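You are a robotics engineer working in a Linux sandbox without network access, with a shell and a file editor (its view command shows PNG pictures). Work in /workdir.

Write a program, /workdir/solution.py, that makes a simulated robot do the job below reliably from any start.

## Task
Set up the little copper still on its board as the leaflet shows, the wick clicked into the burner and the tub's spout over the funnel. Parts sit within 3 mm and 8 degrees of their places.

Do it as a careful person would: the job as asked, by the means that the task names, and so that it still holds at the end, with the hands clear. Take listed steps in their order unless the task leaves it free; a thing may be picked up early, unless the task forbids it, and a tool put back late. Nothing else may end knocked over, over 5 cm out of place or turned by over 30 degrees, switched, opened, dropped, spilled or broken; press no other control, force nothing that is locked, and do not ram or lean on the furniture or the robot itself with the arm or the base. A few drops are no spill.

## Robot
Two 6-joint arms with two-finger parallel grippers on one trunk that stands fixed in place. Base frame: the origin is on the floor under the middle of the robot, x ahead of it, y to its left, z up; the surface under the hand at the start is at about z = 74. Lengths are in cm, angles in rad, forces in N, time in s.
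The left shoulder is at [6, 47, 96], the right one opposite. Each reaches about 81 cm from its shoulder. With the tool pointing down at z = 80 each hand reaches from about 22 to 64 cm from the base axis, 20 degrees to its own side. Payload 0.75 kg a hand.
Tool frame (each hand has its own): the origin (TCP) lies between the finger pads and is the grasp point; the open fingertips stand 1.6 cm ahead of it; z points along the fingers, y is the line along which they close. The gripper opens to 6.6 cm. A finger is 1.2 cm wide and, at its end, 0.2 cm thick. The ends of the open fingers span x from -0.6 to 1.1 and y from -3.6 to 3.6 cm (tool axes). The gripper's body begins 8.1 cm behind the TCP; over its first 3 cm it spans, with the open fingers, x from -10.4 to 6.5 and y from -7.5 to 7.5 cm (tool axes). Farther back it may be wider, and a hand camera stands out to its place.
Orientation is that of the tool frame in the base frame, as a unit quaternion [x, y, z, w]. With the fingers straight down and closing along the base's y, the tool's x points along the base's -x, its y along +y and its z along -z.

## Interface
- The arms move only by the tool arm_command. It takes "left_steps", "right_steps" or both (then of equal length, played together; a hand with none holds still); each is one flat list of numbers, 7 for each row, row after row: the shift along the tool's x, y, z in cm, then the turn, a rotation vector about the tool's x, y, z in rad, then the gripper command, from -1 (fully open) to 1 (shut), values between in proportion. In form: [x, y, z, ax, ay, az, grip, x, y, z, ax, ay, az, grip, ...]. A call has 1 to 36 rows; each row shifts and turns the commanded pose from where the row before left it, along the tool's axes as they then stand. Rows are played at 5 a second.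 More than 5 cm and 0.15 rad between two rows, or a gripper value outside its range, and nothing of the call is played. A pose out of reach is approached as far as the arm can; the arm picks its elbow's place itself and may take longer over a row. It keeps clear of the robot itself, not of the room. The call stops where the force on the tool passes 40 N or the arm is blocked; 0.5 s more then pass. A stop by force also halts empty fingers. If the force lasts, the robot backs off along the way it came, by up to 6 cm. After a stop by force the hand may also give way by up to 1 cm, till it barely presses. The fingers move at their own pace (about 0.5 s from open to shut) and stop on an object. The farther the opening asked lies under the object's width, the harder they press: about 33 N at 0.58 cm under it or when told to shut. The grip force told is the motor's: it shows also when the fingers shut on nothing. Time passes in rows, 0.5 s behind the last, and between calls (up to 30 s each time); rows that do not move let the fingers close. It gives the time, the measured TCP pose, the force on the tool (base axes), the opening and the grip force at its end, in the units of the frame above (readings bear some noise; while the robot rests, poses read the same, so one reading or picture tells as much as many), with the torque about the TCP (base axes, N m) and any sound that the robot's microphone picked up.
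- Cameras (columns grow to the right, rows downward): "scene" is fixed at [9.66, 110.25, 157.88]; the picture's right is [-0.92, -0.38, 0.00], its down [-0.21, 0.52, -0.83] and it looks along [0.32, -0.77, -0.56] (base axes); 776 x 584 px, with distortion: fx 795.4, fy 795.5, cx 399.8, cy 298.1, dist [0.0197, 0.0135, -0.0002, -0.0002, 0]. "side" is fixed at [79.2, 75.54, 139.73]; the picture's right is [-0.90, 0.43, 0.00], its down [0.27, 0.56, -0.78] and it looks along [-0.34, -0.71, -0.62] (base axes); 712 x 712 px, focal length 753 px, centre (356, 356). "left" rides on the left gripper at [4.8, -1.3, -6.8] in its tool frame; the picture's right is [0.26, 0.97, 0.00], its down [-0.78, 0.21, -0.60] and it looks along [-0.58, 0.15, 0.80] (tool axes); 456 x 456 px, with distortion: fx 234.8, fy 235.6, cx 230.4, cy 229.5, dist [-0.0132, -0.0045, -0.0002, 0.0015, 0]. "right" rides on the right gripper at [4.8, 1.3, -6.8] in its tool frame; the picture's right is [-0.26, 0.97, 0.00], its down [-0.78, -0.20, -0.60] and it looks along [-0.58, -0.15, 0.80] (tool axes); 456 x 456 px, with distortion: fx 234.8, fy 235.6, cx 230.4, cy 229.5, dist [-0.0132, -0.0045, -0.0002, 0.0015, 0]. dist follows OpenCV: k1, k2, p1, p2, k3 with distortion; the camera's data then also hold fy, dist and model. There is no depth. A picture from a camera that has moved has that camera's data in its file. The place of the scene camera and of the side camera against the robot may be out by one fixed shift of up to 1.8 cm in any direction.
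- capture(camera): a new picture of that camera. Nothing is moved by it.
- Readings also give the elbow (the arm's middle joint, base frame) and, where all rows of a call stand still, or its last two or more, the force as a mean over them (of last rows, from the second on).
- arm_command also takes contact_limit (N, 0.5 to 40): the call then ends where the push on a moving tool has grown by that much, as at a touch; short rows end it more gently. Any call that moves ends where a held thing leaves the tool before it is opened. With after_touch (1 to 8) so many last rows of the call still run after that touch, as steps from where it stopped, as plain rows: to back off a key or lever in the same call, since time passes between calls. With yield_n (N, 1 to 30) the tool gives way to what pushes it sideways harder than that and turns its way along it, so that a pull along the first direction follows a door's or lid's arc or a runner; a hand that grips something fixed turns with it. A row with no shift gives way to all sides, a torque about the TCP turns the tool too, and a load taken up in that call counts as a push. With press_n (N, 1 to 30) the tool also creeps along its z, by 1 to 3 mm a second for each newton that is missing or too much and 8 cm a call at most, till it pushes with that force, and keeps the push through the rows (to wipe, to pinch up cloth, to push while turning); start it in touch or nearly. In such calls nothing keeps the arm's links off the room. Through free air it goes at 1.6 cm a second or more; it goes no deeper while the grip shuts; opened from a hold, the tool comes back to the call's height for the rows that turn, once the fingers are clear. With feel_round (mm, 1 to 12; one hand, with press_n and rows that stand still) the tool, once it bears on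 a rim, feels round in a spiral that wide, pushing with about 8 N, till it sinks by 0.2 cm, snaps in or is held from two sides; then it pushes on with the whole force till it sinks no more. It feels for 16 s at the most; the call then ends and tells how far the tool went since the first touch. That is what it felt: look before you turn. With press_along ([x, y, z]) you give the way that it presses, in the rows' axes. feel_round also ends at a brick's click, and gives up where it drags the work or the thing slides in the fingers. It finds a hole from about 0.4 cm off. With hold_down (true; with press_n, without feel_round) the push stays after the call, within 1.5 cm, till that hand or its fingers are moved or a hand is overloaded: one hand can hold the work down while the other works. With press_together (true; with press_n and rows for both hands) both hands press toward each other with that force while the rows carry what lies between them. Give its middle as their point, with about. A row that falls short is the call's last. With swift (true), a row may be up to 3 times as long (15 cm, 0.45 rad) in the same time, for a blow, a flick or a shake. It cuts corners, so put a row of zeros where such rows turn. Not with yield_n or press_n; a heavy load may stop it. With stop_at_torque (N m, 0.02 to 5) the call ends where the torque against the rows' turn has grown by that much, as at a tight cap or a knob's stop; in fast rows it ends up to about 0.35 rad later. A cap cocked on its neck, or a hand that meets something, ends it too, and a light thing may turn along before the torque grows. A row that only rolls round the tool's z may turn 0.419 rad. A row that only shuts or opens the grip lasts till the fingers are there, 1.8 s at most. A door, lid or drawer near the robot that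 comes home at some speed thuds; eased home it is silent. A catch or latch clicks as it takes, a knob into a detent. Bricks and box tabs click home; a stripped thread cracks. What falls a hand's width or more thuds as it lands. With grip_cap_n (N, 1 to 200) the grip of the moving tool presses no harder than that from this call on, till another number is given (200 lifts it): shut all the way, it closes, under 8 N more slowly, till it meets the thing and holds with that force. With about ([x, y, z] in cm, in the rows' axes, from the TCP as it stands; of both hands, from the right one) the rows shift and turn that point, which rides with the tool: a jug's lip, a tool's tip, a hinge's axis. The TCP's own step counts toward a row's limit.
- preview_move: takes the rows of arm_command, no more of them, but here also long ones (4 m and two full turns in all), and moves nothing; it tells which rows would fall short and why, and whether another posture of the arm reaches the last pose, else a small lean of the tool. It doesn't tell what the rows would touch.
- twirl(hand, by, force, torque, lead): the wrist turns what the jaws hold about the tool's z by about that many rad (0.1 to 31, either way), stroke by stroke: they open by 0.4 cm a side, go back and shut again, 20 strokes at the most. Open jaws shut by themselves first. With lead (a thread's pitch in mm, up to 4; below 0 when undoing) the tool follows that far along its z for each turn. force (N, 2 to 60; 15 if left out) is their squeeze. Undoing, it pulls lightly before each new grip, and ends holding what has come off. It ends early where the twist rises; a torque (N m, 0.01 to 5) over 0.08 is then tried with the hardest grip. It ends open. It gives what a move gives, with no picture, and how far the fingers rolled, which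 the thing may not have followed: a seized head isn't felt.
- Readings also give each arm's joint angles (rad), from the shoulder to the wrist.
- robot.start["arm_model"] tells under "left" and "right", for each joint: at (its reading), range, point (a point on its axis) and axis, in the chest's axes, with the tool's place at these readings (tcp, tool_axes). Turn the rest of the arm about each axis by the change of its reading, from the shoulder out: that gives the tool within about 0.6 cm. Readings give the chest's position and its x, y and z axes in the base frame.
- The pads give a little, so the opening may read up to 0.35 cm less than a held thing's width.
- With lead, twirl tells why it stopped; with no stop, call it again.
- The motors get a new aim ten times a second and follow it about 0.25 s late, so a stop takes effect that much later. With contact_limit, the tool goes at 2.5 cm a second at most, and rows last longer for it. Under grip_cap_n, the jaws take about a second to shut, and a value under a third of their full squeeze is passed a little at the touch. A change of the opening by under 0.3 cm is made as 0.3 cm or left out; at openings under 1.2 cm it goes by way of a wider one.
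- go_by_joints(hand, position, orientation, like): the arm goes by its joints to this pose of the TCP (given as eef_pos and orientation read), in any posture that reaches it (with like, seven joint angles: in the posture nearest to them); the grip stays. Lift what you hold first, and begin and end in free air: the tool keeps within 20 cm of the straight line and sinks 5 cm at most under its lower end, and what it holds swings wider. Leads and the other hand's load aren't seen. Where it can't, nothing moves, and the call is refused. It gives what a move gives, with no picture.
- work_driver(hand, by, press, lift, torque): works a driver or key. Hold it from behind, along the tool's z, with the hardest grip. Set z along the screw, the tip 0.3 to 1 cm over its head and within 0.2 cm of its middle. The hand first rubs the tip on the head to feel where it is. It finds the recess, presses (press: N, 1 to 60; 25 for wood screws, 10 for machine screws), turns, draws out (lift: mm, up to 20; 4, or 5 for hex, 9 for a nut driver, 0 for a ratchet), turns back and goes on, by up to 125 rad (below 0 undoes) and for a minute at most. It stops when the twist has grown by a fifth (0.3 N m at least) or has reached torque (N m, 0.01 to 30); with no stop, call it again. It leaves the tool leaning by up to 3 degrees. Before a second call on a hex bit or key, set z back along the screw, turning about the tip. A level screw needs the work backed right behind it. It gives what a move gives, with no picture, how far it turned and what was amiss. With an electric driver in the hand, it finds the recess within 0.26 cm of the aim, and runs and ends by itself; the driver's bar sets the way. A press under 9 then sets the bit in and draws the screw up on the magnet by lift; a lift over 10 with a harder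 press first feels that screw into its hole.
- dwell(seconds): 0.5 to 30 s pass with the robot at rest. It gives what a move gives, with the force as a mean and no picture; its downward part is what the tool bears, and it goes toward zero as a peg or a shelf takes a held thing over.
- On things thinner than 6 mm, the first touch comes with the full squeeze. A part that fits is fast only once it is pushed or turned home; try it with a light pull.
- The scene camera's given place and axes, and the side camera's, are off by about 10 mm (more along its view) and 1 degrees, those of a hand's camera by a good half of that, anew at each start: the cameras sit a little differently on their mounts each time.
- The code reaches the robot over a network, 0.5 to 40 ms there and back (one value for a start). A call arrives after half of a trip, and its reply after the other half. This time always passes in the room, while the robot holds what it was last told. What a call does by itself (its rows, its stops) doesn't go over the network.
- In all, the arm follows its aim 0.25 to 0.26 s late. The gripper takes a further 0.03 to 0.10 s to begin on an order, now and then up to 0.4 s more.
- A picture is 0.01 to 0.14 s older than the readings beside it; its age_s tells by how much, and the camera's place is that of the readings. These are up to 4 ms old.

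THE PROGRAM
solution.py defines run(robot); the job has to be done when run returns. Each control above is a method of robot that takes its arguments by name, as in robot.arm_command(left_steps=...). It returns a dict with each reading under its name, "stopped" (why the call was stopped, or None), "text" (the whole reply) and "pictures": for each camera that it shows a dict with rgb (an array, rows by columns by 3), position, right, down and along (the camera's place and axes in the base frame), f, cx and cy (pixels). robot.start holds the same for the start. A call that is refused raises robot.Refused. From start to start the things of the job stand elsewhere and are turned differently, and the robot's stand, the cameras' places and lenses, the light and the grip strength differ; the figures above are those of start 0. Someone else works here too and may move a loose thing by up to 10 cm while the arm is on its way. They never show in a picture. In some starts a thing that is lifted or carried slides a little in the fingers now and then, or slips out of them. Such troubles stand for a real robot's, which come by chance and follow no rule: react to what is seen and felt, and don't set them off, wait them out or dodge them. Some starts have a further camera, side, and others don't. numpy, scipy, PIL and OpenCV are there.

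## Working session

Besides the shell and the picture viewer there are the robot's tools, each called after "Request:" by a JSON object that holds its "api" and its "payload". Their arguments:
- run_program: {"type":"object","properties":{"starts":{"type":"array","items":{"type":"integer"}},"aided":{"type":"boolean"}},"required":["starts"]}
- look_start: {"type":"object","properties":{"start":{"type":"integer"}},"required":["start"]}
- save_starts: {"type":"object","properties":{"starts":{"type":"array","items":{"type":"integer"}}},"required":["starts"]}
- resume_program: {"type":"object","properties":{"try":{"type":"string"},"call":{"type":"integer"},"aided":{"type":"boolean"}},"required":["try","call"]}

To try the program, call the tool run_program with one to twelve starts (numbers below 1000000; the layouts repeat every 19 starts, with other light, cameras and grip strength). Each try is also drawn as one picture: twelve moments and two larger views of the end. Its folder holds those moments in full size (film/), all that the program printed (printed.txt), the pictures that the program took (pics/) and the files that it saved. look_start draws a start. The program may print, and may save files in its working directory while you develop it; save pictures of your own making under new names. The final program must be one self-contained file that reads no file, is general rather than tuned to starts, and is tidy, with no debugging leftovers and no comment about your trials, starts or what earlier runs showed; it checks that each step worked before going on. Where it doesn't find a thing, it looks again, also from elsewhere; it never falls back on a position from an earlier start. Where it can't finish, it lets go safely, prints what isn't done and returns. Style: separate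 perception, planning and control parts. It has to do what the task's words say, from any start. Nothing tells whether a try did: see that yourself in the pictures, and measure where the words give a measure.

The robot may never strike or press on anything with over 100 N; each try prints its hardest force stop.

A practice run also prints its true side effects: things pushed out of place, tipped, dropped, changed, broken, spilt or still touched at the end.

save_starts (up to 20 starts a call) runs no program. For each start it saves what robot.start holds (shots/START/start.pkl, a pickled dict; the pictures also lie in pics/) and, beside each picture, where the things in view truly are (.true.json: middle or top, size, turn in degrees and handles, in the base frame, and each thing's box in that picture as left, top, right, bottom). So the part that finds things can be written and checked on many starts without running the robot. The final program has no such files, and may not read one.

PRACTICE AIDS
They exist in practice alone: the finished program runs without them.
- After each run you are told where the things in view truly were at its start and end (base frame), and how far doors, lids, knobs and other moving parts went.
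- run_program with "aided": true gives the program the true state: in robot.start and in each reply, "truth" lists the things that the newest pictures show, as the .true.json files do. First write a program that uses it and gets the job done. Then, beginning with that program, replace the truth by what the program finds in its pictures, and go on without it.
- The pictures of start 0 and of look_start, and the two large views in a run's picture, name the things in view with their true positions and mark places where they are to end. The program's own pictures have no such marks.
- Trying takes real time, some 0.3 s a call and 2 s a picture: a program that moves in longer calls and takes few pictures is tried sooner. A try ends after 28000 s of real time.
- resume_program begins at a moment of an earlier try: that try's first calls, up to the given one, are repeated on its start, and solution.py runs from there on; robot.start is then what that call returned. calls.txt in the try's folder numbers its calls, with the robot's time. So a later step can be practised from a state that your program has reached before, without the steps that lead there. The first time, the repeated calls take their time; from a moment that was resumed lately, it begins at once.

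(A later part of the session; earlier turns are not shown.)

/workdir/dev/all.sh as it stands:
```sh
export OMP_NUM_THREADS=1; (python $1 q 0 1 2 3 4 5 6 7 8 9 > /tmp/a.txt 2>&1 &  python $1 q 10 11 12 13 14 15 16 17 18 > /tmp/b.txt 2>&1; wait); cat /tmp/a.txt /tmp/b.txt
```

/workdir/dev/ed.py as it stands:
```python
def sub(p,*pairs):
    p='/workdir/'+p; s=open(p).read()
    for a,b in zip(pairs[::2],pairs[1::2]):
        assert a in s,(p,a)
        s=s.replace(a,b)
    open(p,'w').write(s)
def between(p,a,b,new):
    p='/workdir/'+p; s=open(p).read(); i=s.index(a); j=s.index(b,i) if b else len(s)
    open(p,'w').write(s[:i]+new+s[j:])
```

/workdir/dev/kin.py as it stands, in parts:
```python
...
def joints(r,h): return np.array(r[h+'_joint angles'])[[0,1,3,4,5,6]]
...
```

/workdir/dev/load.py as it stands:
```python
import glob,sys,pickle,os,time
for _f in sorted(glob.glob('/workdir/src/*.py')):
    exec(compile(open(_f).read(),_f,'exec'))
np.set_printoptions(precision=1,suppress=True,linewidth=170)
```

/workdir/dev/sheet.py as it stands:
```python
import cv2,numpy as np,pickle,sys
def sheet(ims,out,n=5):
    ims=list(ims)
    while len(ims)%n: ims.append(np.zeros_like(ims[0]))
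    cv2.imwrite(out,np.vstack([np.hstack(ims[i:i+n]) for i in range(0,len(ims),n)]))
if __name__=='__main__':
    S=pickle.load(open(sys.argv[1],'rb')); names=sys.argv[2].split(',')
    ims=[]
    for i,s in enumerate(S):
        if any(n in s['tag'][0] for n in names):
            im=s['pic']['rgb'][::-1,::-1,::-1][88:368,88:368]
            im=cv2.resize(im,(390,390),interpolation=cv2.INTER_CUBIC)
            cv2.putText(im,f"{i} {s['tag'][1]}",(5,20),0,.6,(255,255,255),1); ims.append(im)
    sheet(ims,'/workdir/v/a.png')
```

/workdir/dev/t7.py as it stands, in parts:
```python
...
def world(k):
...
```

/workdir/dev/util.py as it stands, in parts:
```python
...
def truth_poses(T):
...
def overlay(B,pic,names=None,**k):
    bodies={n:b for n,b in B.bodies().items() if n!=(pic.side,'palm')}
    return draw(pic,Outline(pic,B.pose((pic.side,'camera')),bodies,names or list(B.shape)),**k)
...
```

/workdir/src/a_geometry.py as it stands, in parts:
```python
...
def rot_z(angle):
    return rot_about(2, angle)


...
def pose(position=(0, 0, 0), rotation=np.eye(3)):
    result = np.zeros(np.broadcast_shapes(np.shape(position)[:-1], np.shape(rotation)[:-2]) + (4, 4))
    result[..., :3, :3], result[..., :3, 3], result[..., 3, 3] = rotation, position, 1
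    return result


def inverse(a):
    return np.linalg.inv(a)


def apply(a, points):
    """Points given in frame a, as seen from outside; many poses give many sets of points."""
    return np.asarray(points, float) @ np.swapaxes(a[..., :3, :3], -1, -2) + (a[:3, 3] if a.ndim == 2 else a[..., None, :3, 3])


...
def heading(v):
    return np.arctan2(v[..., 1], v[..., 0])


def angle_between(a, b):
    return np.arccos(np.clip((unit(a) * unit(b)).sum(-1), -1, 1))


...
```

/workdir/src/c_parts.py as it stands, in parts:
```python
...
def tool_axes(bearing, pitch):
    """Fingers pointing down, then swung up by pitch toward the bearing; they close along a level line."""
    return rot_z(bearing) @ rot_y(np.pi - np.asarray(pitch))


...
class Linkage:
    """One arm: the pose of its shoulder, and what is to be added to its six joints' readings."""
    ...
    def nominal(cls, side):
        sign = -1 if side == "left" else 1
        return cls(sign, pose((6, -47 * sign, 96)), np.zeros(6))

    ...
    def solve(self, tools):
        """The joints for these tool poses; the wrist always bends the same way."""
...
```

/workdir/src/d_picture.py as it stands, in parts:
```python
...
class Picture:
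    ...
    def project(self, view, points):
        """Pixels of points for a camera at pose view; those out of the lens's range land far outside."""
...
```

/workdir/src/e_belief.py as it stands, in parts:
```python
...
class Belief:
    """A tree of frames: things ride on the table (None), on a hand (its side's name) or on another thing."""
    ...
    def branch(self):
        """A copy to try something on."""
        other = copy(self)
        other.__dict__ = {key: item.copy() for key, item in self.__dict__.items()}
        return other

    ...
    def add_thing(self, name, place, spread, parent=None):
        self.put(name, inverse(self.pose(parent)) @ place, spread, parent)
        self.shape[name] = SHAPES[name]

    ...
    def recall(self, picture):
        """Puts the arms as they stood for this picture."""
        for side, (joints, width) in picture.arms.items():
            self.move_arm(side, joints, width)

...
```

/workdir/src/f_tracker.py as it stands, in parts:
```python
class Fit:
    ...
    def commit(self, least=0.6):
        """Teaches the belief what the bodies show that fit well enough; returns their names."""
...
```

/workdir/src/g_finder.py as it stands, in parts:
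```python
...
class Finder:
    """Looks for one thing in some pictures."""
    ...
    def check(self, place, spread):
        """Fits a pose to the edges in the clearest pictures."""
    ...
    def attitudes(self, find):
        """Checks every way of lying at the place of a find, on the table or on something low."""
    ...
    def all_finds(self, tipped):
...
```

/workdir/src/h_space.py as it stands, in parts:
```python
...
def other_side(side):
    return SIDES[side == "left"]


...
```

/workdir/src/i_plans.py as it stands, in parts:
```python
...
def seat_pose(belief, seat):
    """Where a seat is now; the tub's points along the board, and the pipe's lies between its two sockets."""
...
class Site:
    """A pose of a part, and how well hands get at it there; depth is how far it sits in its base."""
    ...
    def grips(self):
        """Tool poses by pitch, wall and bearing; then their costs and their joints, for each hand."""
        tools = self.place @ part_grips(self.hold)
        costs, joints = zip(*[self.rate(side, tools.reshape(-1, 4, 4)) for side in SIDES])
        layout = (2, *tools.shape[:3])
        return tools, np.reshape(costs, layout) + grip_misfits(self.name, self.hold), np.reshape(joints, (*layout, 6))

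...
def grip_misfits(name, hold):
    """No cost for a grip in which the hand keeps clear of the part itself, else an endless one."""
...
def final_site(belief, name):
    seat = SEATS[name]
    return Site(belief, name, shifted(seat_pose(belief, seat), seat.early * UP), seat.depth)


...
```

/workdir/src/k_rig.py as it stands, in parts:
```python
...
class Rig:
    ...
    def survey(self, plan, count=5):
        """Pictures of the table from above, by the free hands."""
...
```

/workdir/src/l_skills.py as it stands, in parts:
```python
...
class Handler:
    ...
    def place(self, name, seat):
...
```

View /workdir/v/a.png

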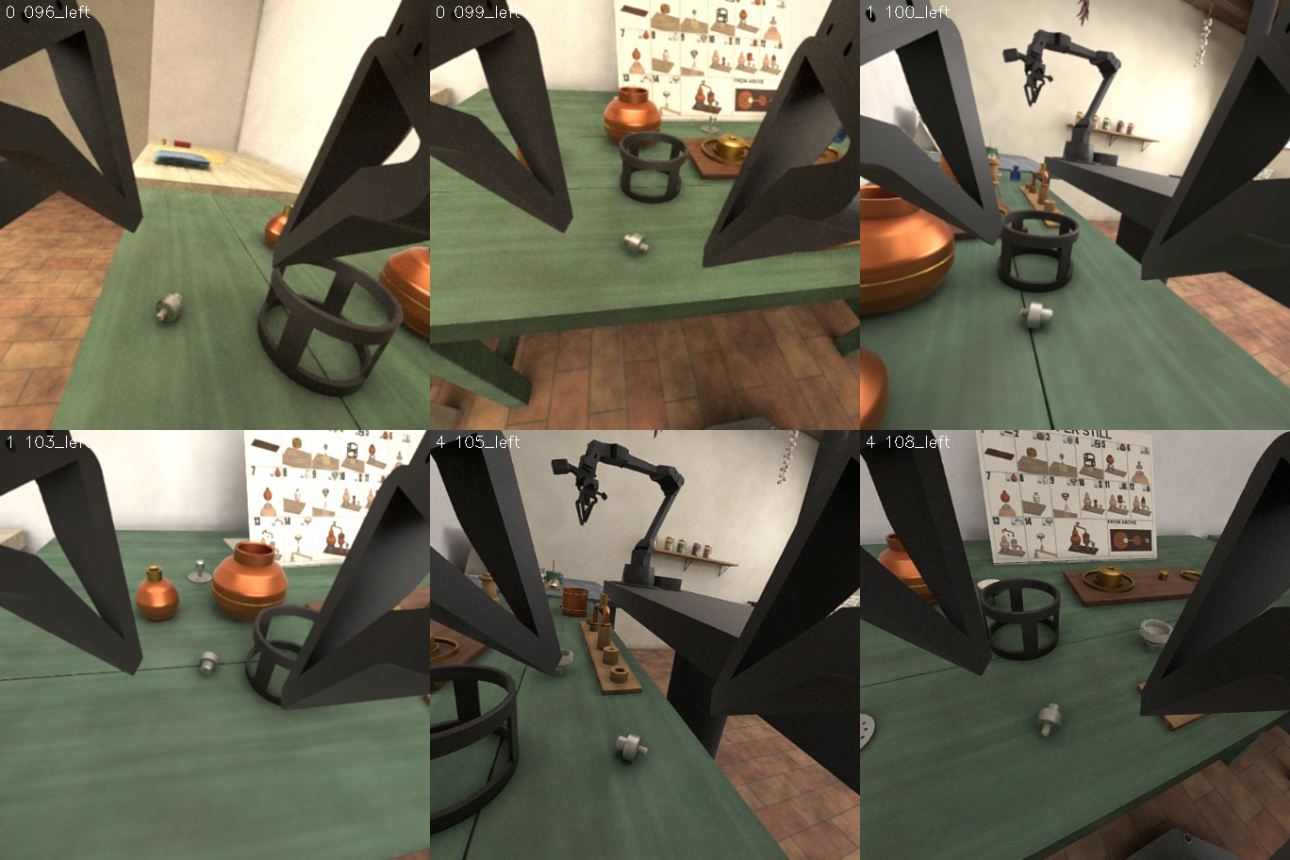

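```bash
cd /workdir && cat runs/025_start0/pics/096_left.json | head -30; cat >> dev/util.py <<'E'
import json
class U(pickle.Unpickler):
    def find_class(s,m,n): return globals()[n] if n in globals() and not m.startswith(('numpy','scipy')) else super().find_class(m,n)
def load_state(path):
    S=U(open('/workdir/runs/'+path,'rb')).load(); B=Belief(); B.__dict__=S['B']
    B.shape={n:SHAPES[n] if n in SHAPES else FINGERS[n[1]] for n in B.shape}
    return B,S
def load_pic(run,tag,B,S,width=6.6,other=None):
    d=json.load(open(f'/workdir/runs/{run}/pics/{tag}.json')); d['rgb']=cv2.imread(f'/workdir/runs/{run}/pics/{tag}.png')[...,::-1].copy()
    h=tag.split('_')[1]; p=Picture(h,d); o=other_side(h)
    p.arms={h:(Linkage.nominal(h).solve(p.told@inverse(S['mounts'][h])),width),o:(B.joints[o] if other is None else other,6.6)}
    return p
E
cat > dev/w1.py <<'E'
exec(open('/workdir/dev/util.py').read())
np.set_printoptions(precision=2,suppress=True,linewidth=200)
ims=[]
for k,st,tags in ((0,80,('096_left','099_left')),(1,82,('100_left','103_left')),(4,87,('105_left','108_left'))):
    run=f'025_start{k}'; B,S=load_state(f'{run}/state_{st}.pkl')
    pics=[load_pic(run,t,B,S,other=Linkage.nominal('right').solve(pose((30,-40,103),tool_axes(0,.1)))) for t in tags]
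    F=Finder(B,pics,'wick'); fs=F.all_finds(True)
    for f in fs: print(k,round(f.mark,2),f.place[:3,3],int(angle_between(f.place[:3,2],UP)/DEG),int(heading(f.place[:3,2])/DEG),f.spread[-1])
    f=F.check(B.pose('wick'),F.LOOSE); print('prev',f.mark,f.place[:3,3],f.place[:3,2])
    a=max(F.attitudes(f),key=lambda x:x.mark); print('att',a.mark,a.place[:3,3],a.place[:3,2])
    for p in pics:
        b=a.belief.branch(); b.recall(p); fit=Fit(b,p,['wick']); fit.commit(); print(fit.scores)
        ims.append(overlay(b,p,['wick'],centre=p.project(b.pose((p.side,'camera')),apply(b.pose('wick'),(0,0,1.3))),half=30,zoom=7,r=25))
sheet(ims,'/workdir/v/a.png',3)
E
python dev/w1.py
```

```text
{"position": [32.15, 16.67, 88.9], "right": [-0.9418, 0.292, -0.1669], "down": [-0.051, 0.3667, 0.9289], "along": [0.3325, 0.8834, -0.3304], "f": 234.8, "cx": 230.4, "cy": 229.5, "fy": 235.6, "dist": [-0.0132, -0.0045, -0.0002, 0.0015, 0], "model": "radial", "age_s": 0.042}0 0.63 [34.45 30.54 74.  ] 0 68 0.1
0 0.54 [71.29 -3.88 74.  ] 0 -110 0.1
0 0.68 [72.17 -3.97 74.  ] 0 76 0.1
0 0.0 [70.1 21.4 74. ] 0 0 0.1
0 0.63 [69.42 -2.41 74.  ] 0 -29 0.1
0 0.65 [33.89 30.17 75.89] 134 34 0.3
0 0.66 [71.22 -4.76 75.95] 129 52 0.3
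0 0.62 [70.92 -3.17 74.01] 3 49 0.3
0 0.59 [70.45 -4.03 76.44] 110 95 0.3
0 0.47 [33.84 30.66 75.15] 125 29 0.3
0 0.68 [66.19 -0.82 77.88] 129 45 0.3
0 0.79 [72.19 -3.02 74.46] 62 -73 0.3
0 0.74 [72.24 -2.98 74.79] 65 -78 0.3
prev 0.7667904344962946 [35.25 31.89 75.18] [-0.57 -0.82 -0.05]
att 0.7943112543667202 [35.27 31.92 75.02] [-0.59 -0.81 -0.04]
{'wick': np.float64(0.7903083839324943)}
{'wick': np.float64(0.7824031166613677)}
1 0.67 [39.73 33.08 74.  ] 0 87 0.1
1 0.0 [64.8   1.52 74.  ] 0 0 0.1
1 0.0 [65.76  0.41 74.  ] 0 0 0.1
1 0.0 [61.42 15.7  74.  ] 0 0 0.1
1 0.0 [28.9  13.07 74.  ] 0 0 0.1
1 0.59 [39.87 33.14 73.99] 8 88 0.3
1 0.0 [65.62 -0.38 75.  ] 90 66 0.3
1 0.79 [65.97  3.17 75.03] 85 -89 0.3
1 0.55 [39.44 32.65 76.03] 146 49 0.3
1 0.57 [63.38  1.55 77.12] 71 21 0.3
1 0.67 [65.61 -0.44 76.08] 43 56 0.3
1 0.84 [65.96  2.63 75.03] 84 -82 0.3
1 0.77 [65.93  2.39 75.41] 81 -78 0.3
prev 0.84282395977976 [38.62 33.45 75.13] [ 0.91 -0.41 -0.04]
att 0.9134781832073349 [38.56 33.45 75.04] [ 0.91 -0.42 -0.04]
{'wick': np.float64(0.8301041017222901)}
{'wick': np.float64(0.8644965180593179)}
4 0.8 [66.79  1.24 74.  ] 0 48 0.1
4 0.64 [30.9  30.34 74.  ] 0 16 0.1
4 0.74 [65.86  2.19 74.  ] 0 32 0.1
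4 0.77 [64.2  3.2 74. ] 0 50 0.1
4 0.72 [65.27  2.26 74.42] 64 -55 0.3
4 0.66 [31.05 29.97 73.99] 13 100 0.3
4 0.71 [64.3   3.09 74.  ] 0 -53 0.3
4 0.66 [31.02 30.51 76.04] 144 -86 0.3
4 0.7 [62.25  3.45 75.47] 86 -25 0.3
4 0.71 [63.96  1.06 76.  ] 78 32 0.3
4 0.86 [66.42  1.87 75.95] 130 -51 0.3
4 0.77 [66.51  1.81 76.31] 119 -56 0.3
prev 0.8276000235956229 [32.03 29.36 75.14] [-0.81  0.58 -0.06]
att 0.8832109411774218 [32.03 29.2  75.02] [-0.8   0.6  -0.03]
{'wick': np.float64(0.8275982130447703)}
{'wick': np.float64(0.8002876768094056)}
```

View /workdir/v/a.png

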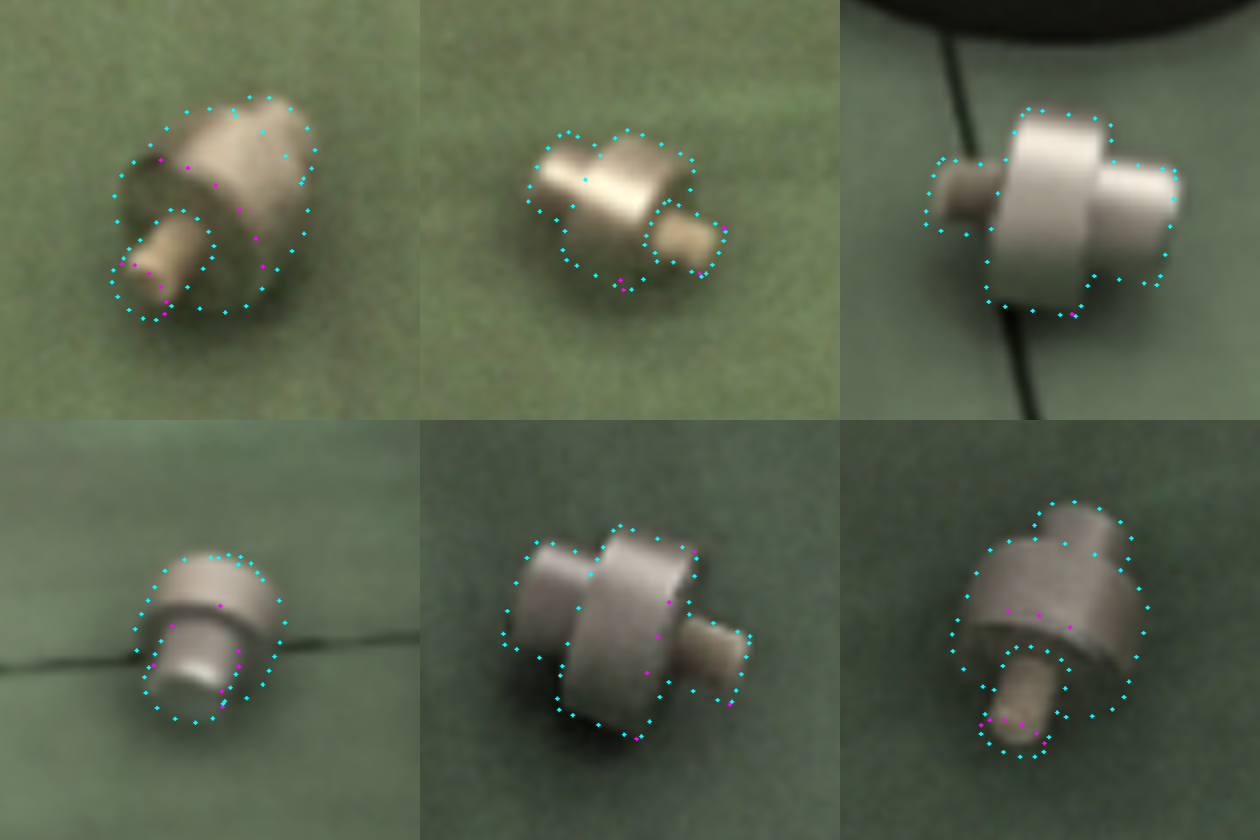

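```bash
cd /workdir && python - <<'E'
import json,glob
for k in range(19):
    seen=set()
    for f in glob.glob(f'shots/{k}/**/*.true.json',recursive=True):
        j=json.load(open(f)); j=j if isinstance(j,list) else j['things']
        for t in j:
            if 'wick' in t['name'] and not seen: seen.add(1); print(k,{a:b for a,b in t.items() if a not in('box','name')})
E
grep -A8 "pick wick" runs/025_start2/log.txt | cut -c1-170;  grep -A12 "pick wick" runs/025_start1/log.txt | cut -c1-170; time bash dev/all.sh dev/t7.py
```

```text
0 {'centre': [34.2, 31.1, 75.0], 'size': [2.0, 2.0, 2.6], 'yaw': 54.0, 'tilt': 90, 'foot_top_z': [74.0, 76.0]}
1 {'centre': [40.0, 32.9, 75.0], 'size': [2.0, 2.0, 2.6], 'yaw': 158.0, 'tilt': 90, 'foot_top_z': [74.0, 76.0]}
2 {'centre': [57.8, 17.7, 75.0], 'size': [2.0, 2.0, 2.6], 'yaw': 45.0, 'tilt': 90, 'foot_top_z': [74.0, 76.0]}
3 {'centre': [62.8, 4.2, 75.0], 'size': [2.0, 2.0, 2.6], 'yaw': 1.0, 'tilt': 90, 'foot_top_z': [74.0, 76.0]}
4 {'centre': [30.3, 30.3, 75.0], 'size': [2.0, 2.0, 2.6], 'yaw': -38.0, 'tilt': 90, 'foot_top_z': [74.0, 76.0]}
5 {'centre': [37.2, -7.7, 75.0], 'size': [2.0, 2.0, 2.6], 'yaw': 38.0, 'tilt': 90, 'foot_top_z': [74.0, 76.0]}
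6 {'centre': [50.9, 51.3, 75.0], 'size': [2.0, 2.0, 2.6], 'yaw': 38.0, 'tilt': 90, 'foot_top_z': [74.0, 76.0]}
7 {'centre': [37.9, 27.0, 75.0], 'size': [2.0, 2.0, 2.6], 'yaw': 93.0, 'tilt': 90, 'foot_top_z': [74.0, 76.0]}
8 {'centre': [31.6, 19.6, 75.9], 'size': [2.0, 2.0, 2.6], 'yaw': 134.0, 'tilt': 60, 'foot_top_z': [74.4, 77.4]}
9 {'centre': [29.7, 25.2, 75.0], 'size': [2.0, 2.0, 2.6], 'yaw': -105.0, 'tilt': 90, 'foot_top_z': [74.0, 76.0]}
10 {'centre': [37.9, 15.5, 75.0], 'size': [2.0, 2.0, 2.6], 'yaw': -137.0, 'tilt': 90, 'foot_top_z': [74.0, 76.0]}
11 {'centre': [36.7, 29.9, 75.0], 'size': [2.0, 2.0, 2.6], 'yaw': 101.0, 'tilt': 90, 'foot_top_z': [74.0, 76.0]}
12 {'centre': [26.3, 1.2, 75.0], 'size': [2.0, 2.0, 2.6], 'yaw': -61.0, 'tilt': 90, 'foot_top_z': [74.0, 76.0]}
13 {'centre': [35.7, 31.6, 75.0], 'size': [2.0, 2.0, 2.6], 'yaw': -95.0, 'tilt': 90, 'foot_top_z': [74.0, 76.0]}
14 {'centre': [58.2, 18.7, 75.0], 'size': [2.0, 2.0, 2.6], 'yaw': 1.0, 'tilt': 90, 'foot_top_z': [74.0, 76.0]}
15 {'centre': [58.7, 25.1, 75.0], 'size': [2.0, 2.0, 2.6], 'yaw': -117.0, 'tilt': 90, 'foot_top_z': [74.0, 76.0]}
16 {'centre': [68.3, 31.7, 75.0], 'size': [2.0, 2.0, 2.6], 'yaw': 155.0, 'tilt': 90, 'foot_top_z': [74.0, 76.0]}
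17 {'centre': [62.3, 9.8, 75.0], 'size': [2.0, 2.0, 2.6], 'yaw': 62.0, 'tilt': 90, 'foot_top_z': [74.0, 76.0]}
18 {'centre': [31.3, 43.9, 75.0], 'size': [2.0, 2.0, 2.6], 'yaw': 13.0, 'tilt': 90, 'foot_top_z': [74.0, 76.0]}
 226.0 c196  pick wick col(left [58.59 18.13 76.15] lean10 b47 rise10.6)
 231.9 c198   L75 l wick=85 moved [ 0.2   0.23 -1.31] | boa89 bur75 boi96 w3.95
 233.4 c200   L76 l wick=79 moved [ 0.33  0.28 -0.45] | boa87 boi95 w3.95
 233.4 c200   TROUBLE in pick the wick has moved
 233.4 c200  STATE 200 ['wick']
 233.4 c200  STATE 200 ['wick']
 233.4 c200  park left
 239.1 c202  park right
 244.7 c203  END real 318 cpu 76
 121.0 c73  pick wick col(left [40.22 33.1  76.29] lean9 b-18 rise10.4)
 135.9 c75   L24 l wick=79 moved [ 0.04 -0.09  0.01] | boa95 boi95 tri90 sie92 w3.98
 137.4 c77   L25 l wick=74 moved [-0.01  0.   -0.  ] | boi96 tri91 sie92 w3.98
 138.7 c79   L26 l wick=70 moved [ 0.17  0.04 -0.33] | boi94 tri89 sie94 w3.98
 141.2 c82   L27 l wick=66 moved [ 0.    0.   -0.01] | boi93 tri89 sie95 w3.98
 141.2 c82   TROUBLE in pick the wick is not where it was believed to be
 141.2 c82  STATE 82 ['wick']
 141.2 c82  find_again wick
 141.2 c82   park right
 141.2 c82   take_view left [38.82 33.4  74.77] ['wick']
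 148.3 c85   park right
 148.3 c85   take_view left [38.82 33.4  74.77] ['wick']
 153.4 c87   found ['wick'] 2 {'wick': (0.8, [65.6, 2.5, 75.1], 85, -77)} 3.0s
0  sie l44->58,54 bur l10(24) wic l0->40,40 wic l60(21) tri l20(29) boi l20(24) sie l20(24) hel l20(23) fla r28(27) fun r20(24) pil r36(30) tub r44(26) coi r44(22) pip l28(22) the l36(21) 15
1  the r44->38,-10 bur l10(27) wic l0->42,46 wic l60(24) tri l20(31) boi l20(27) sie l20(24) hel l20(24) fla r20(27) fun r10(25) pil r20(30) tub r20(26) coi r28(26) pip l28(20) the l36(22) 15
2  the l44->54,52 bur l20(24) wic l0->30,24 wic l60(30) tri l20(29) boi l20(24) sie l20(20) hel l10(24) fla r20(30) fun r10(23) pil r28(27) tub r28(25) coi r36(22) pip l20(22) the l28(20) 10
3  bur l36(27) wic XX tri l28(25) boi l36(22) sie l36(24) hel l36(24) fla r44(22) fun r52(22) pil r44(26) tub r36(28) coi r44(22) pip r20->36,-28 pip r28(23) the l44(22) 7
4  bur l20(29) wic l0->34,26 wic l60(25) tri l20(22) boi l20(24) sie l20(22) hel l20(21) fla r20(27) fun r36(28) pil r28(27) tub r28(28) coi r36(22) pip l36(21) the l36(23) 11
5  bur l10(25) wic r0->38,-8 wic r0->38,0 wic l60(27) tri l10(22) boi l20(24) sie l20(21) hel l20(24) fla r20(28) fun r10(26) pil r20(30) tub r28(26) coi r36(23) pip l36(22) the l36(22) 19
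6  bur l36(25) wic l15->28,20 wic l52(26) tri l36(25) boi l36(22) sie l36(24) hel l44(20) fla r44(21) fun r44(20) pil r36(24) tub r28(25) coi l36(22) pip r36(22) the l44(22) 14
7  bur l20(27) wic l60(22) tri l20(30) boi l20(24) sie l28(22) hel l20(24) fla r10(27) fun r10(23) pil r20(30) tub r20(26) coi r28(24) pip l36(22) the l36(24) 8
8  bur l20(28) wic l44(22) tri l10(30) boi l20(27) sie l10(23) hel l20(24) fla r20(28) fun r10(23) pil r20(29) tub r28(27) coi r28(22) pip l20(24) the l20(24) 9
9  bur l20(24) wic l60(22) tri l20(31) boi l20(24) sie l20(24) hel l20(24) fla r10(27) fun r10(23) pil r28(27) tub r20(26) coi r20(24) pip l36(22) the l36(24) 10
10  bur l10(28) wic l60(22) tri l20(29) boi l20(24) sie l20(22) hel l20(21) fla r20(29) fun r20(24) pil r36(27) tub r44(27) coi r44(20) pip l20(22) the l20(24) 14
11  hel l28->58,48 bur l10(24) wic l60(29) tri l20(27) boi l20(24) sie l20(24) hel l20(23) fla r28(30) fun r20(27) pil r44(24) tub r10->28,-20 tub r44(23) coi l28(22) pip l20(21) the l20(24) 10
12  bur l36(25) wic XX tri l28(27) boi l36(22) sie l36(24) hel l36(22) fla r20->38,-10 fla l28(27) fun r10->38,-10 fun l28(28) pil r52(21) tub r36->50,-24 tub r44(22) coi l44(23) pip l36(25) the l44(22) 14
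13  the l36->50,46 bur l20(27) wic l15->42,52 wic l60(20) tri l20(30) boi l20(24) sie l20(21) hel l20(24) fla r20(29) fun r10(24) pil r28(30) tub r36(26) coi r44(21) pip l20(22) the l28(22) 11
14  bur l10(24) wic l15->36,54 wic l60(22) tri l10(29) boi l20(24) sie l20(24) hel l20(21) fla r20(31) fun r36(25) pil r36(27) tub r36(24) coi r44(22) pip l20(22) the l20(25) 14
15  bur l10(25) wic l0->42,36 wic l60(25) tri l10(29) boi l20(24) sie l20(24) hel l20(24) fla r28(30) fun l36(26) pil r44(29) tub r20->28,-20 tub r44(28) coi r52(23) pip l20(21) the l20(20) 9
16  bur l36(25) wic XX tri l44(27) boi l44(23) sie l44(22) hel l52(22) fla r10->28,-2 fla l20(24) fun l52(24) pil r20->28,-2 pil l20(25) tub r28->28,-22 tub l44(24) coi r20->28,-2 coi l28(21) pip l20->40,38 pip l44(23) the l52(23) 10
17  bur l20(29) wic XX tri l10(29) boi l20(24) sie l20(24) hel l20(24) fla r20(31) fun r20(25) pil r36(27) tub r44(21) coi r44(22) pip l20(22) the l20(24) 8
18  bur l20(29) wic l0->40,30 wic l60(24) tri l20(29) boi l20(24) sie l10(24) hel l20(21) fla r28(27) fun r28(27) pil r44(27) tub r20->46,-20 tub r44(22) coi r52(21) pip l20(22) the l20(25) 14
real	1m58.138s
user	3m39.901s
sys	0m1.404s
```

```bash
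cd /workdir && cat > dev/w2.py <<'E'
__name__='x'
exec(open('/workdir/dev/t7.py').read())
np.set_printoptions(precision=1,suppress=True,linewidth=250)
print('pitch',(PITCHES/DEG).round().astype(int))
print('misfit',grip_misfits('wick',HOLDS['wick']).min((1,2)))
for k in map(int,sys.argv[1:]):
    B,T=world(k); B.add_thing('burner',seat_pose(B,SEATS['burner']),np.zeros(6))
    s=Site(B,'wick',B.pose('wick')); g=final_site(B,'wick')
    print(k,'wick',apply(B.pose('wick'),(0,0,1.3)),B.pose('wick')[:3,2],'burner',B.pose('burner')[:3,3],'leaf',B.pose('leaflet')[:3,3],'holder',B.pose('holder')[:3,3])
    for h in (0,1):
        print(' start',h,{int(round(p/DEG)):round(float(c),1) for p,c in zip(PITCHES,s.grips[1][h].min((1,2))) if c<99})
        print(' goal ',h,{int(round(p/DEG)):round(float(c),1) for p,c in zip(PITCHES,g.grips[1][h].min((1,2))) if c<99})
E
python dev/w2.py 0 1 3 6 12 16 17
```

```text
pitch [   0   10   20   28   36   44   52   60   75   90  105  120  140  160    0  -10  -20  -28  -36  -44  -52  -60  -75  -90 -105 -120 -140 -160]
misfit [0. 0. 0. 0. 0. 0. 0. 0. 0. 0. 0. 0. 0. 0. 0. 0. 0. 0. 0. 0. 0. 0. 0. 0. 0. 0. 0. 0.]Traceback (most recent call last):
  File "/workdir/dev/w2.py", line 9, in <module>
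    print(k,'wick',apply(B.pose('wick'),(0,0,1.3)),B.pose('wick')[:3,2],'burner',B.pose('burner')[:3,3],'leaf',B.pose('leaflet')[:3,3],'holder',B.pose('holder')[:3,3])
                                                                                                               ~~~~~~^^^^^^^^^^^
  File "/workdir/src/e_belief.py", line 88, in pose
    return pose() if name is None else self.pose(self.parent[name]) @ self.value[name]
                                                 ~~~~~~~~~~~^^^^^^
KeyError: 'leaflet'
```

```bash
cd /workdir && python - <<'E'
import json,glob
for k in range(19):
    names={}
    for f in glob.glob(f'shots/{k}/**/*.true.json',recursive=True):
        j=json.load(open(f)); j=j if isinstance(j,list) else j['things']
        for t in j: names[t['name']]=t
    print(k,len(names),[(n,t['centre'],t['yaw']) for n,t in names.items() if 'leaf' in n or 'board' in n or 'holder' in n])
E
```

```text
0 15 [('still board', [53.0, 5.0, 75.5], -90.0), ('pipe holder', [35.1, 1.2, 76.5], -88.0)]
1 15 [('still board', [46.5, 0.9, 75.5], -80.0), ('pipe holder', [31.1, -6.1, 76.5], -89.0)]
2 15 [('still board', [47.5, 4.9, 75.5], -89.0), ('pipe holder', [30.8, -1.1, 76.5], -90.0)]
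3 15 [('still board', [46.2, 2.2, 75.5], 87.0), ('pipe holder', [30.5, 3.0, 76.5], -87.0)]
4 15 [('still board', [52.6, 3.0, 75.5], -97.0), ('pipe holder', [28.6, 3.4, 76.5], -90.0)]
5 15 [('still board', [50.0, 0.4, 75.5], -92.0), ('pipe holder', [31.6, -3.1, 76.5], -91.0)]
6 15 [('still board', [45.7, 1.4, 75.5], 98.0), ('pipe holder', [30.9, -0.8, 76.5], -92.0)]
7 15 [('still board', [50.0, 0.1, 75.5], -95.0), ('pipe holder', [32.4, 3.7, 76.5], -98.0)]
8 16 [('still board', [44.8, 2.6, 75.5], -89.0), ('pipe holder', [33.5, 3.3, 76.5], -89.0), ('leaflet', [75.5, 6.9, 87.3], -92.0)]
9 15 [('still board', [46.2, -3.1, 75.5], -96.0), ('pipe holder', [28.9, -2.9, 76.5], -91.0)]
10 16 [('still board', [48.6, 8.0, 75.5], -90.0), ('pipe holder', [29.5, -1.6, 76.5], -86.0), ('leaflet', [78.3, 16.7, 87.3], -94.0)]
11 15 [('still board', [48.8, 11.5, 75.5], -92.0), ('pipe holder', [29.7, 12.9, 76.5], -96.0)]
12 16 [('still board', [49.3, 6.5, 75.5], 102.0), ('pipe holder', [29.9, 10.7, 76.5], -89.0), ('leaflet', [70.5, 10.2, 87.3], -91.0)]
13 15 [('still board', [49.7, 5.9, 75.5], -93.0), ('pipe holder', [33.6, 10.0, 76.5], -91.0)]
14 16 [('still board', [48.0, 10.0, 75.5], -90.0), ('pipe holder', [30.3, 5.7, 76.5], -88.0), ('leaflet', [73.3, 16.6, 87.3], -87.0)]
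15 15 [('still board', [46.3, 16.2, 75.5], -91.0), ('pipe holder', [29.4, 13.0, 76.5], -97.0)]
16 15 [('still board', [56.6, 9.8, 75.5], 116.0), ('pipe holder', [37.4, 6.4, 76.5], -83.0)]
17 16 [('still board', [48.5, 9.4, 75.5], -91.0), ('pipe holder', [31.0, 9.3, 76.5], -92.0), ('leaflet', [78.5, 6.4, 87.3], -86.0)]
18 15 [('still board', [50.8, 10.3, 75.5], -89.0), ('pipe holder', [30.6, 7.5, 76.5], -86.0)]
```

```bash
cd /workdir && python - <<'E'
exec(open('/workdir/dev/util.py').read())
L={}
for k in range(19):
    T={}
    for f in glob.glob(f'/workdir/shots/{k}/**/*.true.json',recursive=True):
        j=json.load(open(f)); T.update(truth_poses(j if isinstance(j,list) else j['things']))
    if 'leaflet' not in T and k<10:
        D=pickle.load(open(f'/workdir/runs/016_start{k+19}/survey.pkl','rb'))
        for s in D['shots']:
            t=truth_poses(s['truth'])
            if 'leaflet' in t: T['leaflet']=t['leaflet']
    if 'leaflet' not in T and k==13:
        for f in sorted(glob.glob('runs/019_start13/looks/*.pkl'))[:5]:
            t=U(open(f,'rb')).load()[-1]
            if 'leaflet' in t: T['leaflet']=t['leaflet']
    print(k,T['leaflet'][:3,3] if 'leaflet' in T else None,T['board'][:3,3])
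    L[k]=T
pickle.dump(L,open('dev/layouts.pkl','wb'))
E
```

```text
0 [72.3  9.7 74. ] [53.  5. 74.]
1 [67.8 -0.1 74. ] [46.5  0.9 74. ]
2 [66.7  3.5 74. ] [47.5  4.9 74. ]
3 [69.5  1.2 74. ] [46.2  2.2 74. ]
4 [68.8  8.3 74. ] [52.6  3.  74. ]
5 [67.9  8.8 74. ] [50.   0.4 74. ]
6 [72.  11.4 74. ] [45.7  1.4 74. ]
7 [67.4  1.1 74. ] [50.   0.1 74. ]
8 [65.9  7.2 74. ] [44.8  2.6 74. ]
9 [67.4  4.4 74. ] [46.2 -3.1 74. ]
10 [68.7 17.4 74. ] [48.6  8.  74. ]
11 None [48.8 11.5 74. ]
12 [60.9 10.4 74. ] [49.3  6.5 74. ]
13 None [49.7  5.9 74. ]
14 [63.7 16.1 74. ] [48. 10. 74.]
15 None [46.3 16.2 74. ]
16 None [56.6  9.8 74. ]
17 [68.9  5.7 74. ] [48.5  9.4 74. ]
18 None [50.8 10.3 74. ]
```

Request:
{"api": "look_start", "payload": {"start": 16}}

```text
time_s: 0.0
left_eef_pos: [32.89, 13.26, 105.81]
left_orientation: [0.001, 1.0, 0.004, -0.003]
left_contact_force: [-0.4, -1.0, 0.4]
left_ft_torque: [0.0, 0.0, -0.01]
left_gripper_width: 6.59
left_finger_force: 0.0
left_joint angles: [0.899, 0.26, 0.0, 1.234, 0.0, 1.66, 0.897]
left_elbow: [14.43, 36.51, 123.51]
right_eef_pos: [32.2, -14.73, 102.99]
right_orientation: [0.0, 1.0, -0.004, -0.004]
right_contact_force: [0.2, 0.4, 0.1]
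right_ft_torque: [-0.04, 0.0, 0.0]
right_gripper_width: 6.59
right_finger_force: 0.0
right_joint angles: [0.888, 0.201, 0.0, 1.41, 0.0, 1.541, 0.888]
right_elbow: [13.4, -37.79, 124.17]
chest position: [0.01, 0.03, 96.01]
chest axes: [[1.0, -0.0004, 0.0], [0.0004, 1.0, 0.0], [0.0, 0.0, 1.0]]
pictures: runs/026_start16/pics/000_scene.png, runs/026_start16/pics/000_right.png, runs/026_start16/pics/000_left.png, runs/026_start16/pics/000_side.png
```

View /workdir/runs/026_start16/pics/000_scene.png

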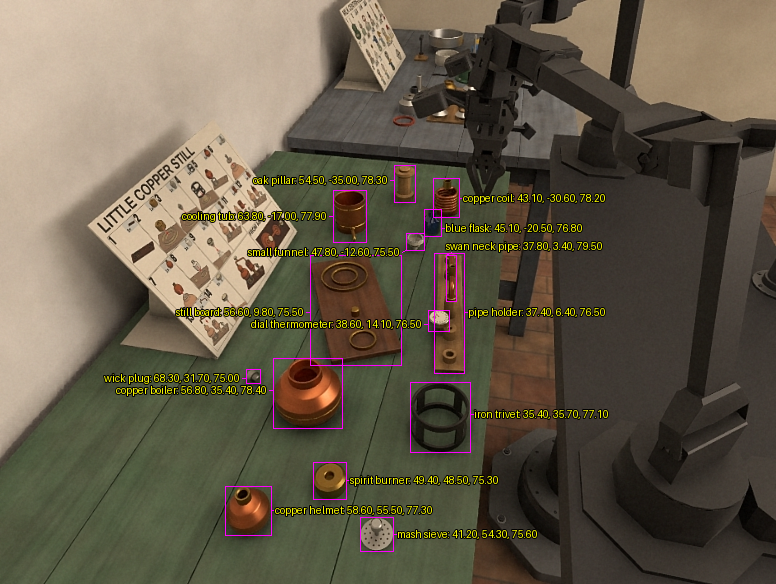

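```bash
cd /workdir && python - <<'E'
exec(open('/workdir/dev/util.py').read())
L=pickle.load(open('dev/layouts.pkl','rb'))
for k,p in {11:(69,15),13:(69,8),15:(67,18),16:(73,10),18:(70,12)}.items(): L[k]['leaflet']=pose((*p,74),rot_z(-90*DEG))
pickle.dump(L,open('dev/layouts.pkl','wb'))
exec(open('/workdir/dev/ed.py').read())
between('dev/t7.py',"    st=pickle.load","    B=Belief()","    st=pickle.load(open(f'/workdir/shots/{k}/start.pkl','rb')); T=pickle.load(open('/workdir/dev/layouts.pkl','rb'))[k]\n")
E
python dev/w2.py 0 1 3 6 12 16 17
```

```text
pitch [   0   10   20   28   36   44   52   60   75   90  105  120  140  160    0  -10  -20  -28  -36  -44  -52  -60  -75  -90 -105 -120 -140 -160]
misfit [0. 0. 0. 0. 0. 0. 0. 0. 0. 0. 0. 0. 0. 0. 0. 0. 0. 0. 0. 0. 0. 0. 0. 0. 0. 0. 0. 0.]
0 wick [34.2 31.1 75. ] [-0.6 -0.8  0. ] burner [53.  13.  75.4] leaf [72.3  9.7 74. ] holder [35.1  1.2 74. ]
 start 0 {60: 6.6, 75: 1.5, 90: 0.9, 105: 0.9, 120: 1.6, 140: 3.4, -52: 3.0, -60: 1.6, -75: 0.8, -90: 0.8, -105: 1.5, -120: 3.1}
 goal  0 {0: 3.8, 10: 0.9, 20: 0.8, 28: 0.9, 36: 1.3, 44: 1.8, 52: 2.3, 60: 2.9, -10: 2.3, -20: 2.8, -28: 3.4, -36: 4.1, -44: 4.9, -52: 7.2}
 start 1 {}
 goal  1 {}
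1 wick [40.  32.9 75. ] [ 0.9 -0.4  0. ] burner [45.1  8.8 75.4] leaf [67.8 -0.1 74. ] holder [31.1 -6.1 74. ]
 start 0 {90: 3.5, 105: 6.1, -105: 8.2}
 goal  0 {0: 1.2, 10: 0.9, 20: 0.8, 28: 1.0, 36: 1.4, 44: 1.8, 52: 2.3, 60: 2.9, -10: 1.9, -20: 2.6, -28: 3.3, -36: 4.0, -44: 4.9, -52: 7.0}
 start 1 {}
 goal  1 {28: 3.0, 36: 1.4, 44: 1.9, 52: 2.7, 60: 3.4, -28: 6.3, -36: 5.3, -44: 5.8, -52: 6.8}
3 wick [62.8  4.2 75. ] [-1. -0.  0.] burner [45.8 -5.8 75.4] leaf [69.5  1.2 74. ] holder [30.5  3.  74. ]
 start 0 {}
 goal  0 {28: 1.1, 36: 1.0, 44: 1.5, 52: 2.1, 60: 3.0, -28: 4.6, -36: 4.6, -44: 5.2, -52: 6.1}
 start 1 {}
 goal  1 {0: 2.6, 10: 0.9, 20: 0.8, 28: 0.9, 36: 1.3, 44: 1.8, 52: 2.3, 60: 3.0, -10: 2.2, -20: 2.8, -28: 3.4, -36: 4.1, -44: 4.9, -52: 8.0}
6 wick [50.9 51.3 75. ] [-0.8 -0.6  0. ] burner [46.8 -6.5 75.4] leaf [72.  11.4 74. ] holder [30.9 -0.8 74. ]
 start 0 {75: 2.3, 90: 1.4, 105: 1.3, 120: 2.0, -36: 4.0, -44: 2.9, -52: 3.2, -60: 3.2, -75: 0.4, -90: 0.5, -105: 1.4, -120: 3.4}
 goal  0 {28: 1.8, 36: 1.0, 44: 1.9, 52: 2.4, 60: 4.2, -28: 5.3, -36: 5.0, -44: 5.6, -52: 6.4}
 start 1 {}
 goal  1 {0: 2.9, 10: 0.9, 20: 0.8, 28: 0.9, 36: 1.3, 44: 1.8, 52: 2.3, 60: 2.9, -10: 2.2, -20: 2.7, -28: 3.3, -36: 4.1, -44: 4.9, -52: 5.9}
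12 wick [26.3  1.2 75. ] [-0.5  0.9  0. ] burner [51.  -1.3 75.4] leaf [60.9 10.4 74. ] holder [29.9 10.7 74. ]
 start 0 {}
 goal  0 {28: 1.1, 36: 1.0, 44: 1.5, 52: 2.1, 60: 3.0, -28: 4.5, -36: 4.6, -44: 5.2, -52: 6.1}
 start 1 {}
 goal  1 {20: 1.3, 28: 0.8, 36: 1.1, 44: 1.6, 52: 2.2, 60: 2.9, -20: 4.0, -28: 3.9, -36: 4.4, -44: 5.1, -52: 6.1}
16 wick [68.3 31.7 75. ] [ 0.9 -0.4  0. ] burner [60.1  2.6 75.4] leaf [73. 10. 74.] holder [37.4  6.4 74. ]
 start 0 {}
 goal  0 {36: 2.4, 44: 2.2, 52: 3.0, 60: 3.9, -36: 6.4, -44: 6.4, -52: 7.2}
 start 1 {}
 goal  1 {44: 3.8, 52: 3.9, 60: 4.9, -44: 8.4, -52: 8.6}
17 wick [62.3  9.8 75. ] [-0.5 -0.9  0. ] burner [48.6 17.4 75.4] leaf [68.9  5.7 74. ] holder [31.   9.3 74. ]
 start 0 {}
 goal  0 {0: 1.2, 10: 0.9, 20: 0.8, 28: 1.1, 36: 1.5, 44: 1.9, 52: 2.3, 60: 2.9, -10: 1.7, -20: 2.5, -28: 3.2, -36: 3.9, -44: 4.8, -52: 5.9}
 start 1 {}
 goal  1 {}
```

```bash
cd /workdir && python dev/see.py 025_start1 24 25 26 27 half=60 n=4 && cp v/a.png v/b.png && python dev/see.py 025_start2 75 76 half=60 n=4 && python -c "
import cv2,numpy as np
cv2.imwrite('v/a.png',np.vstack([cv2.imread('v/b.png'),cv2.imread('v/a.png')]))"
```

```text
(no output)
```

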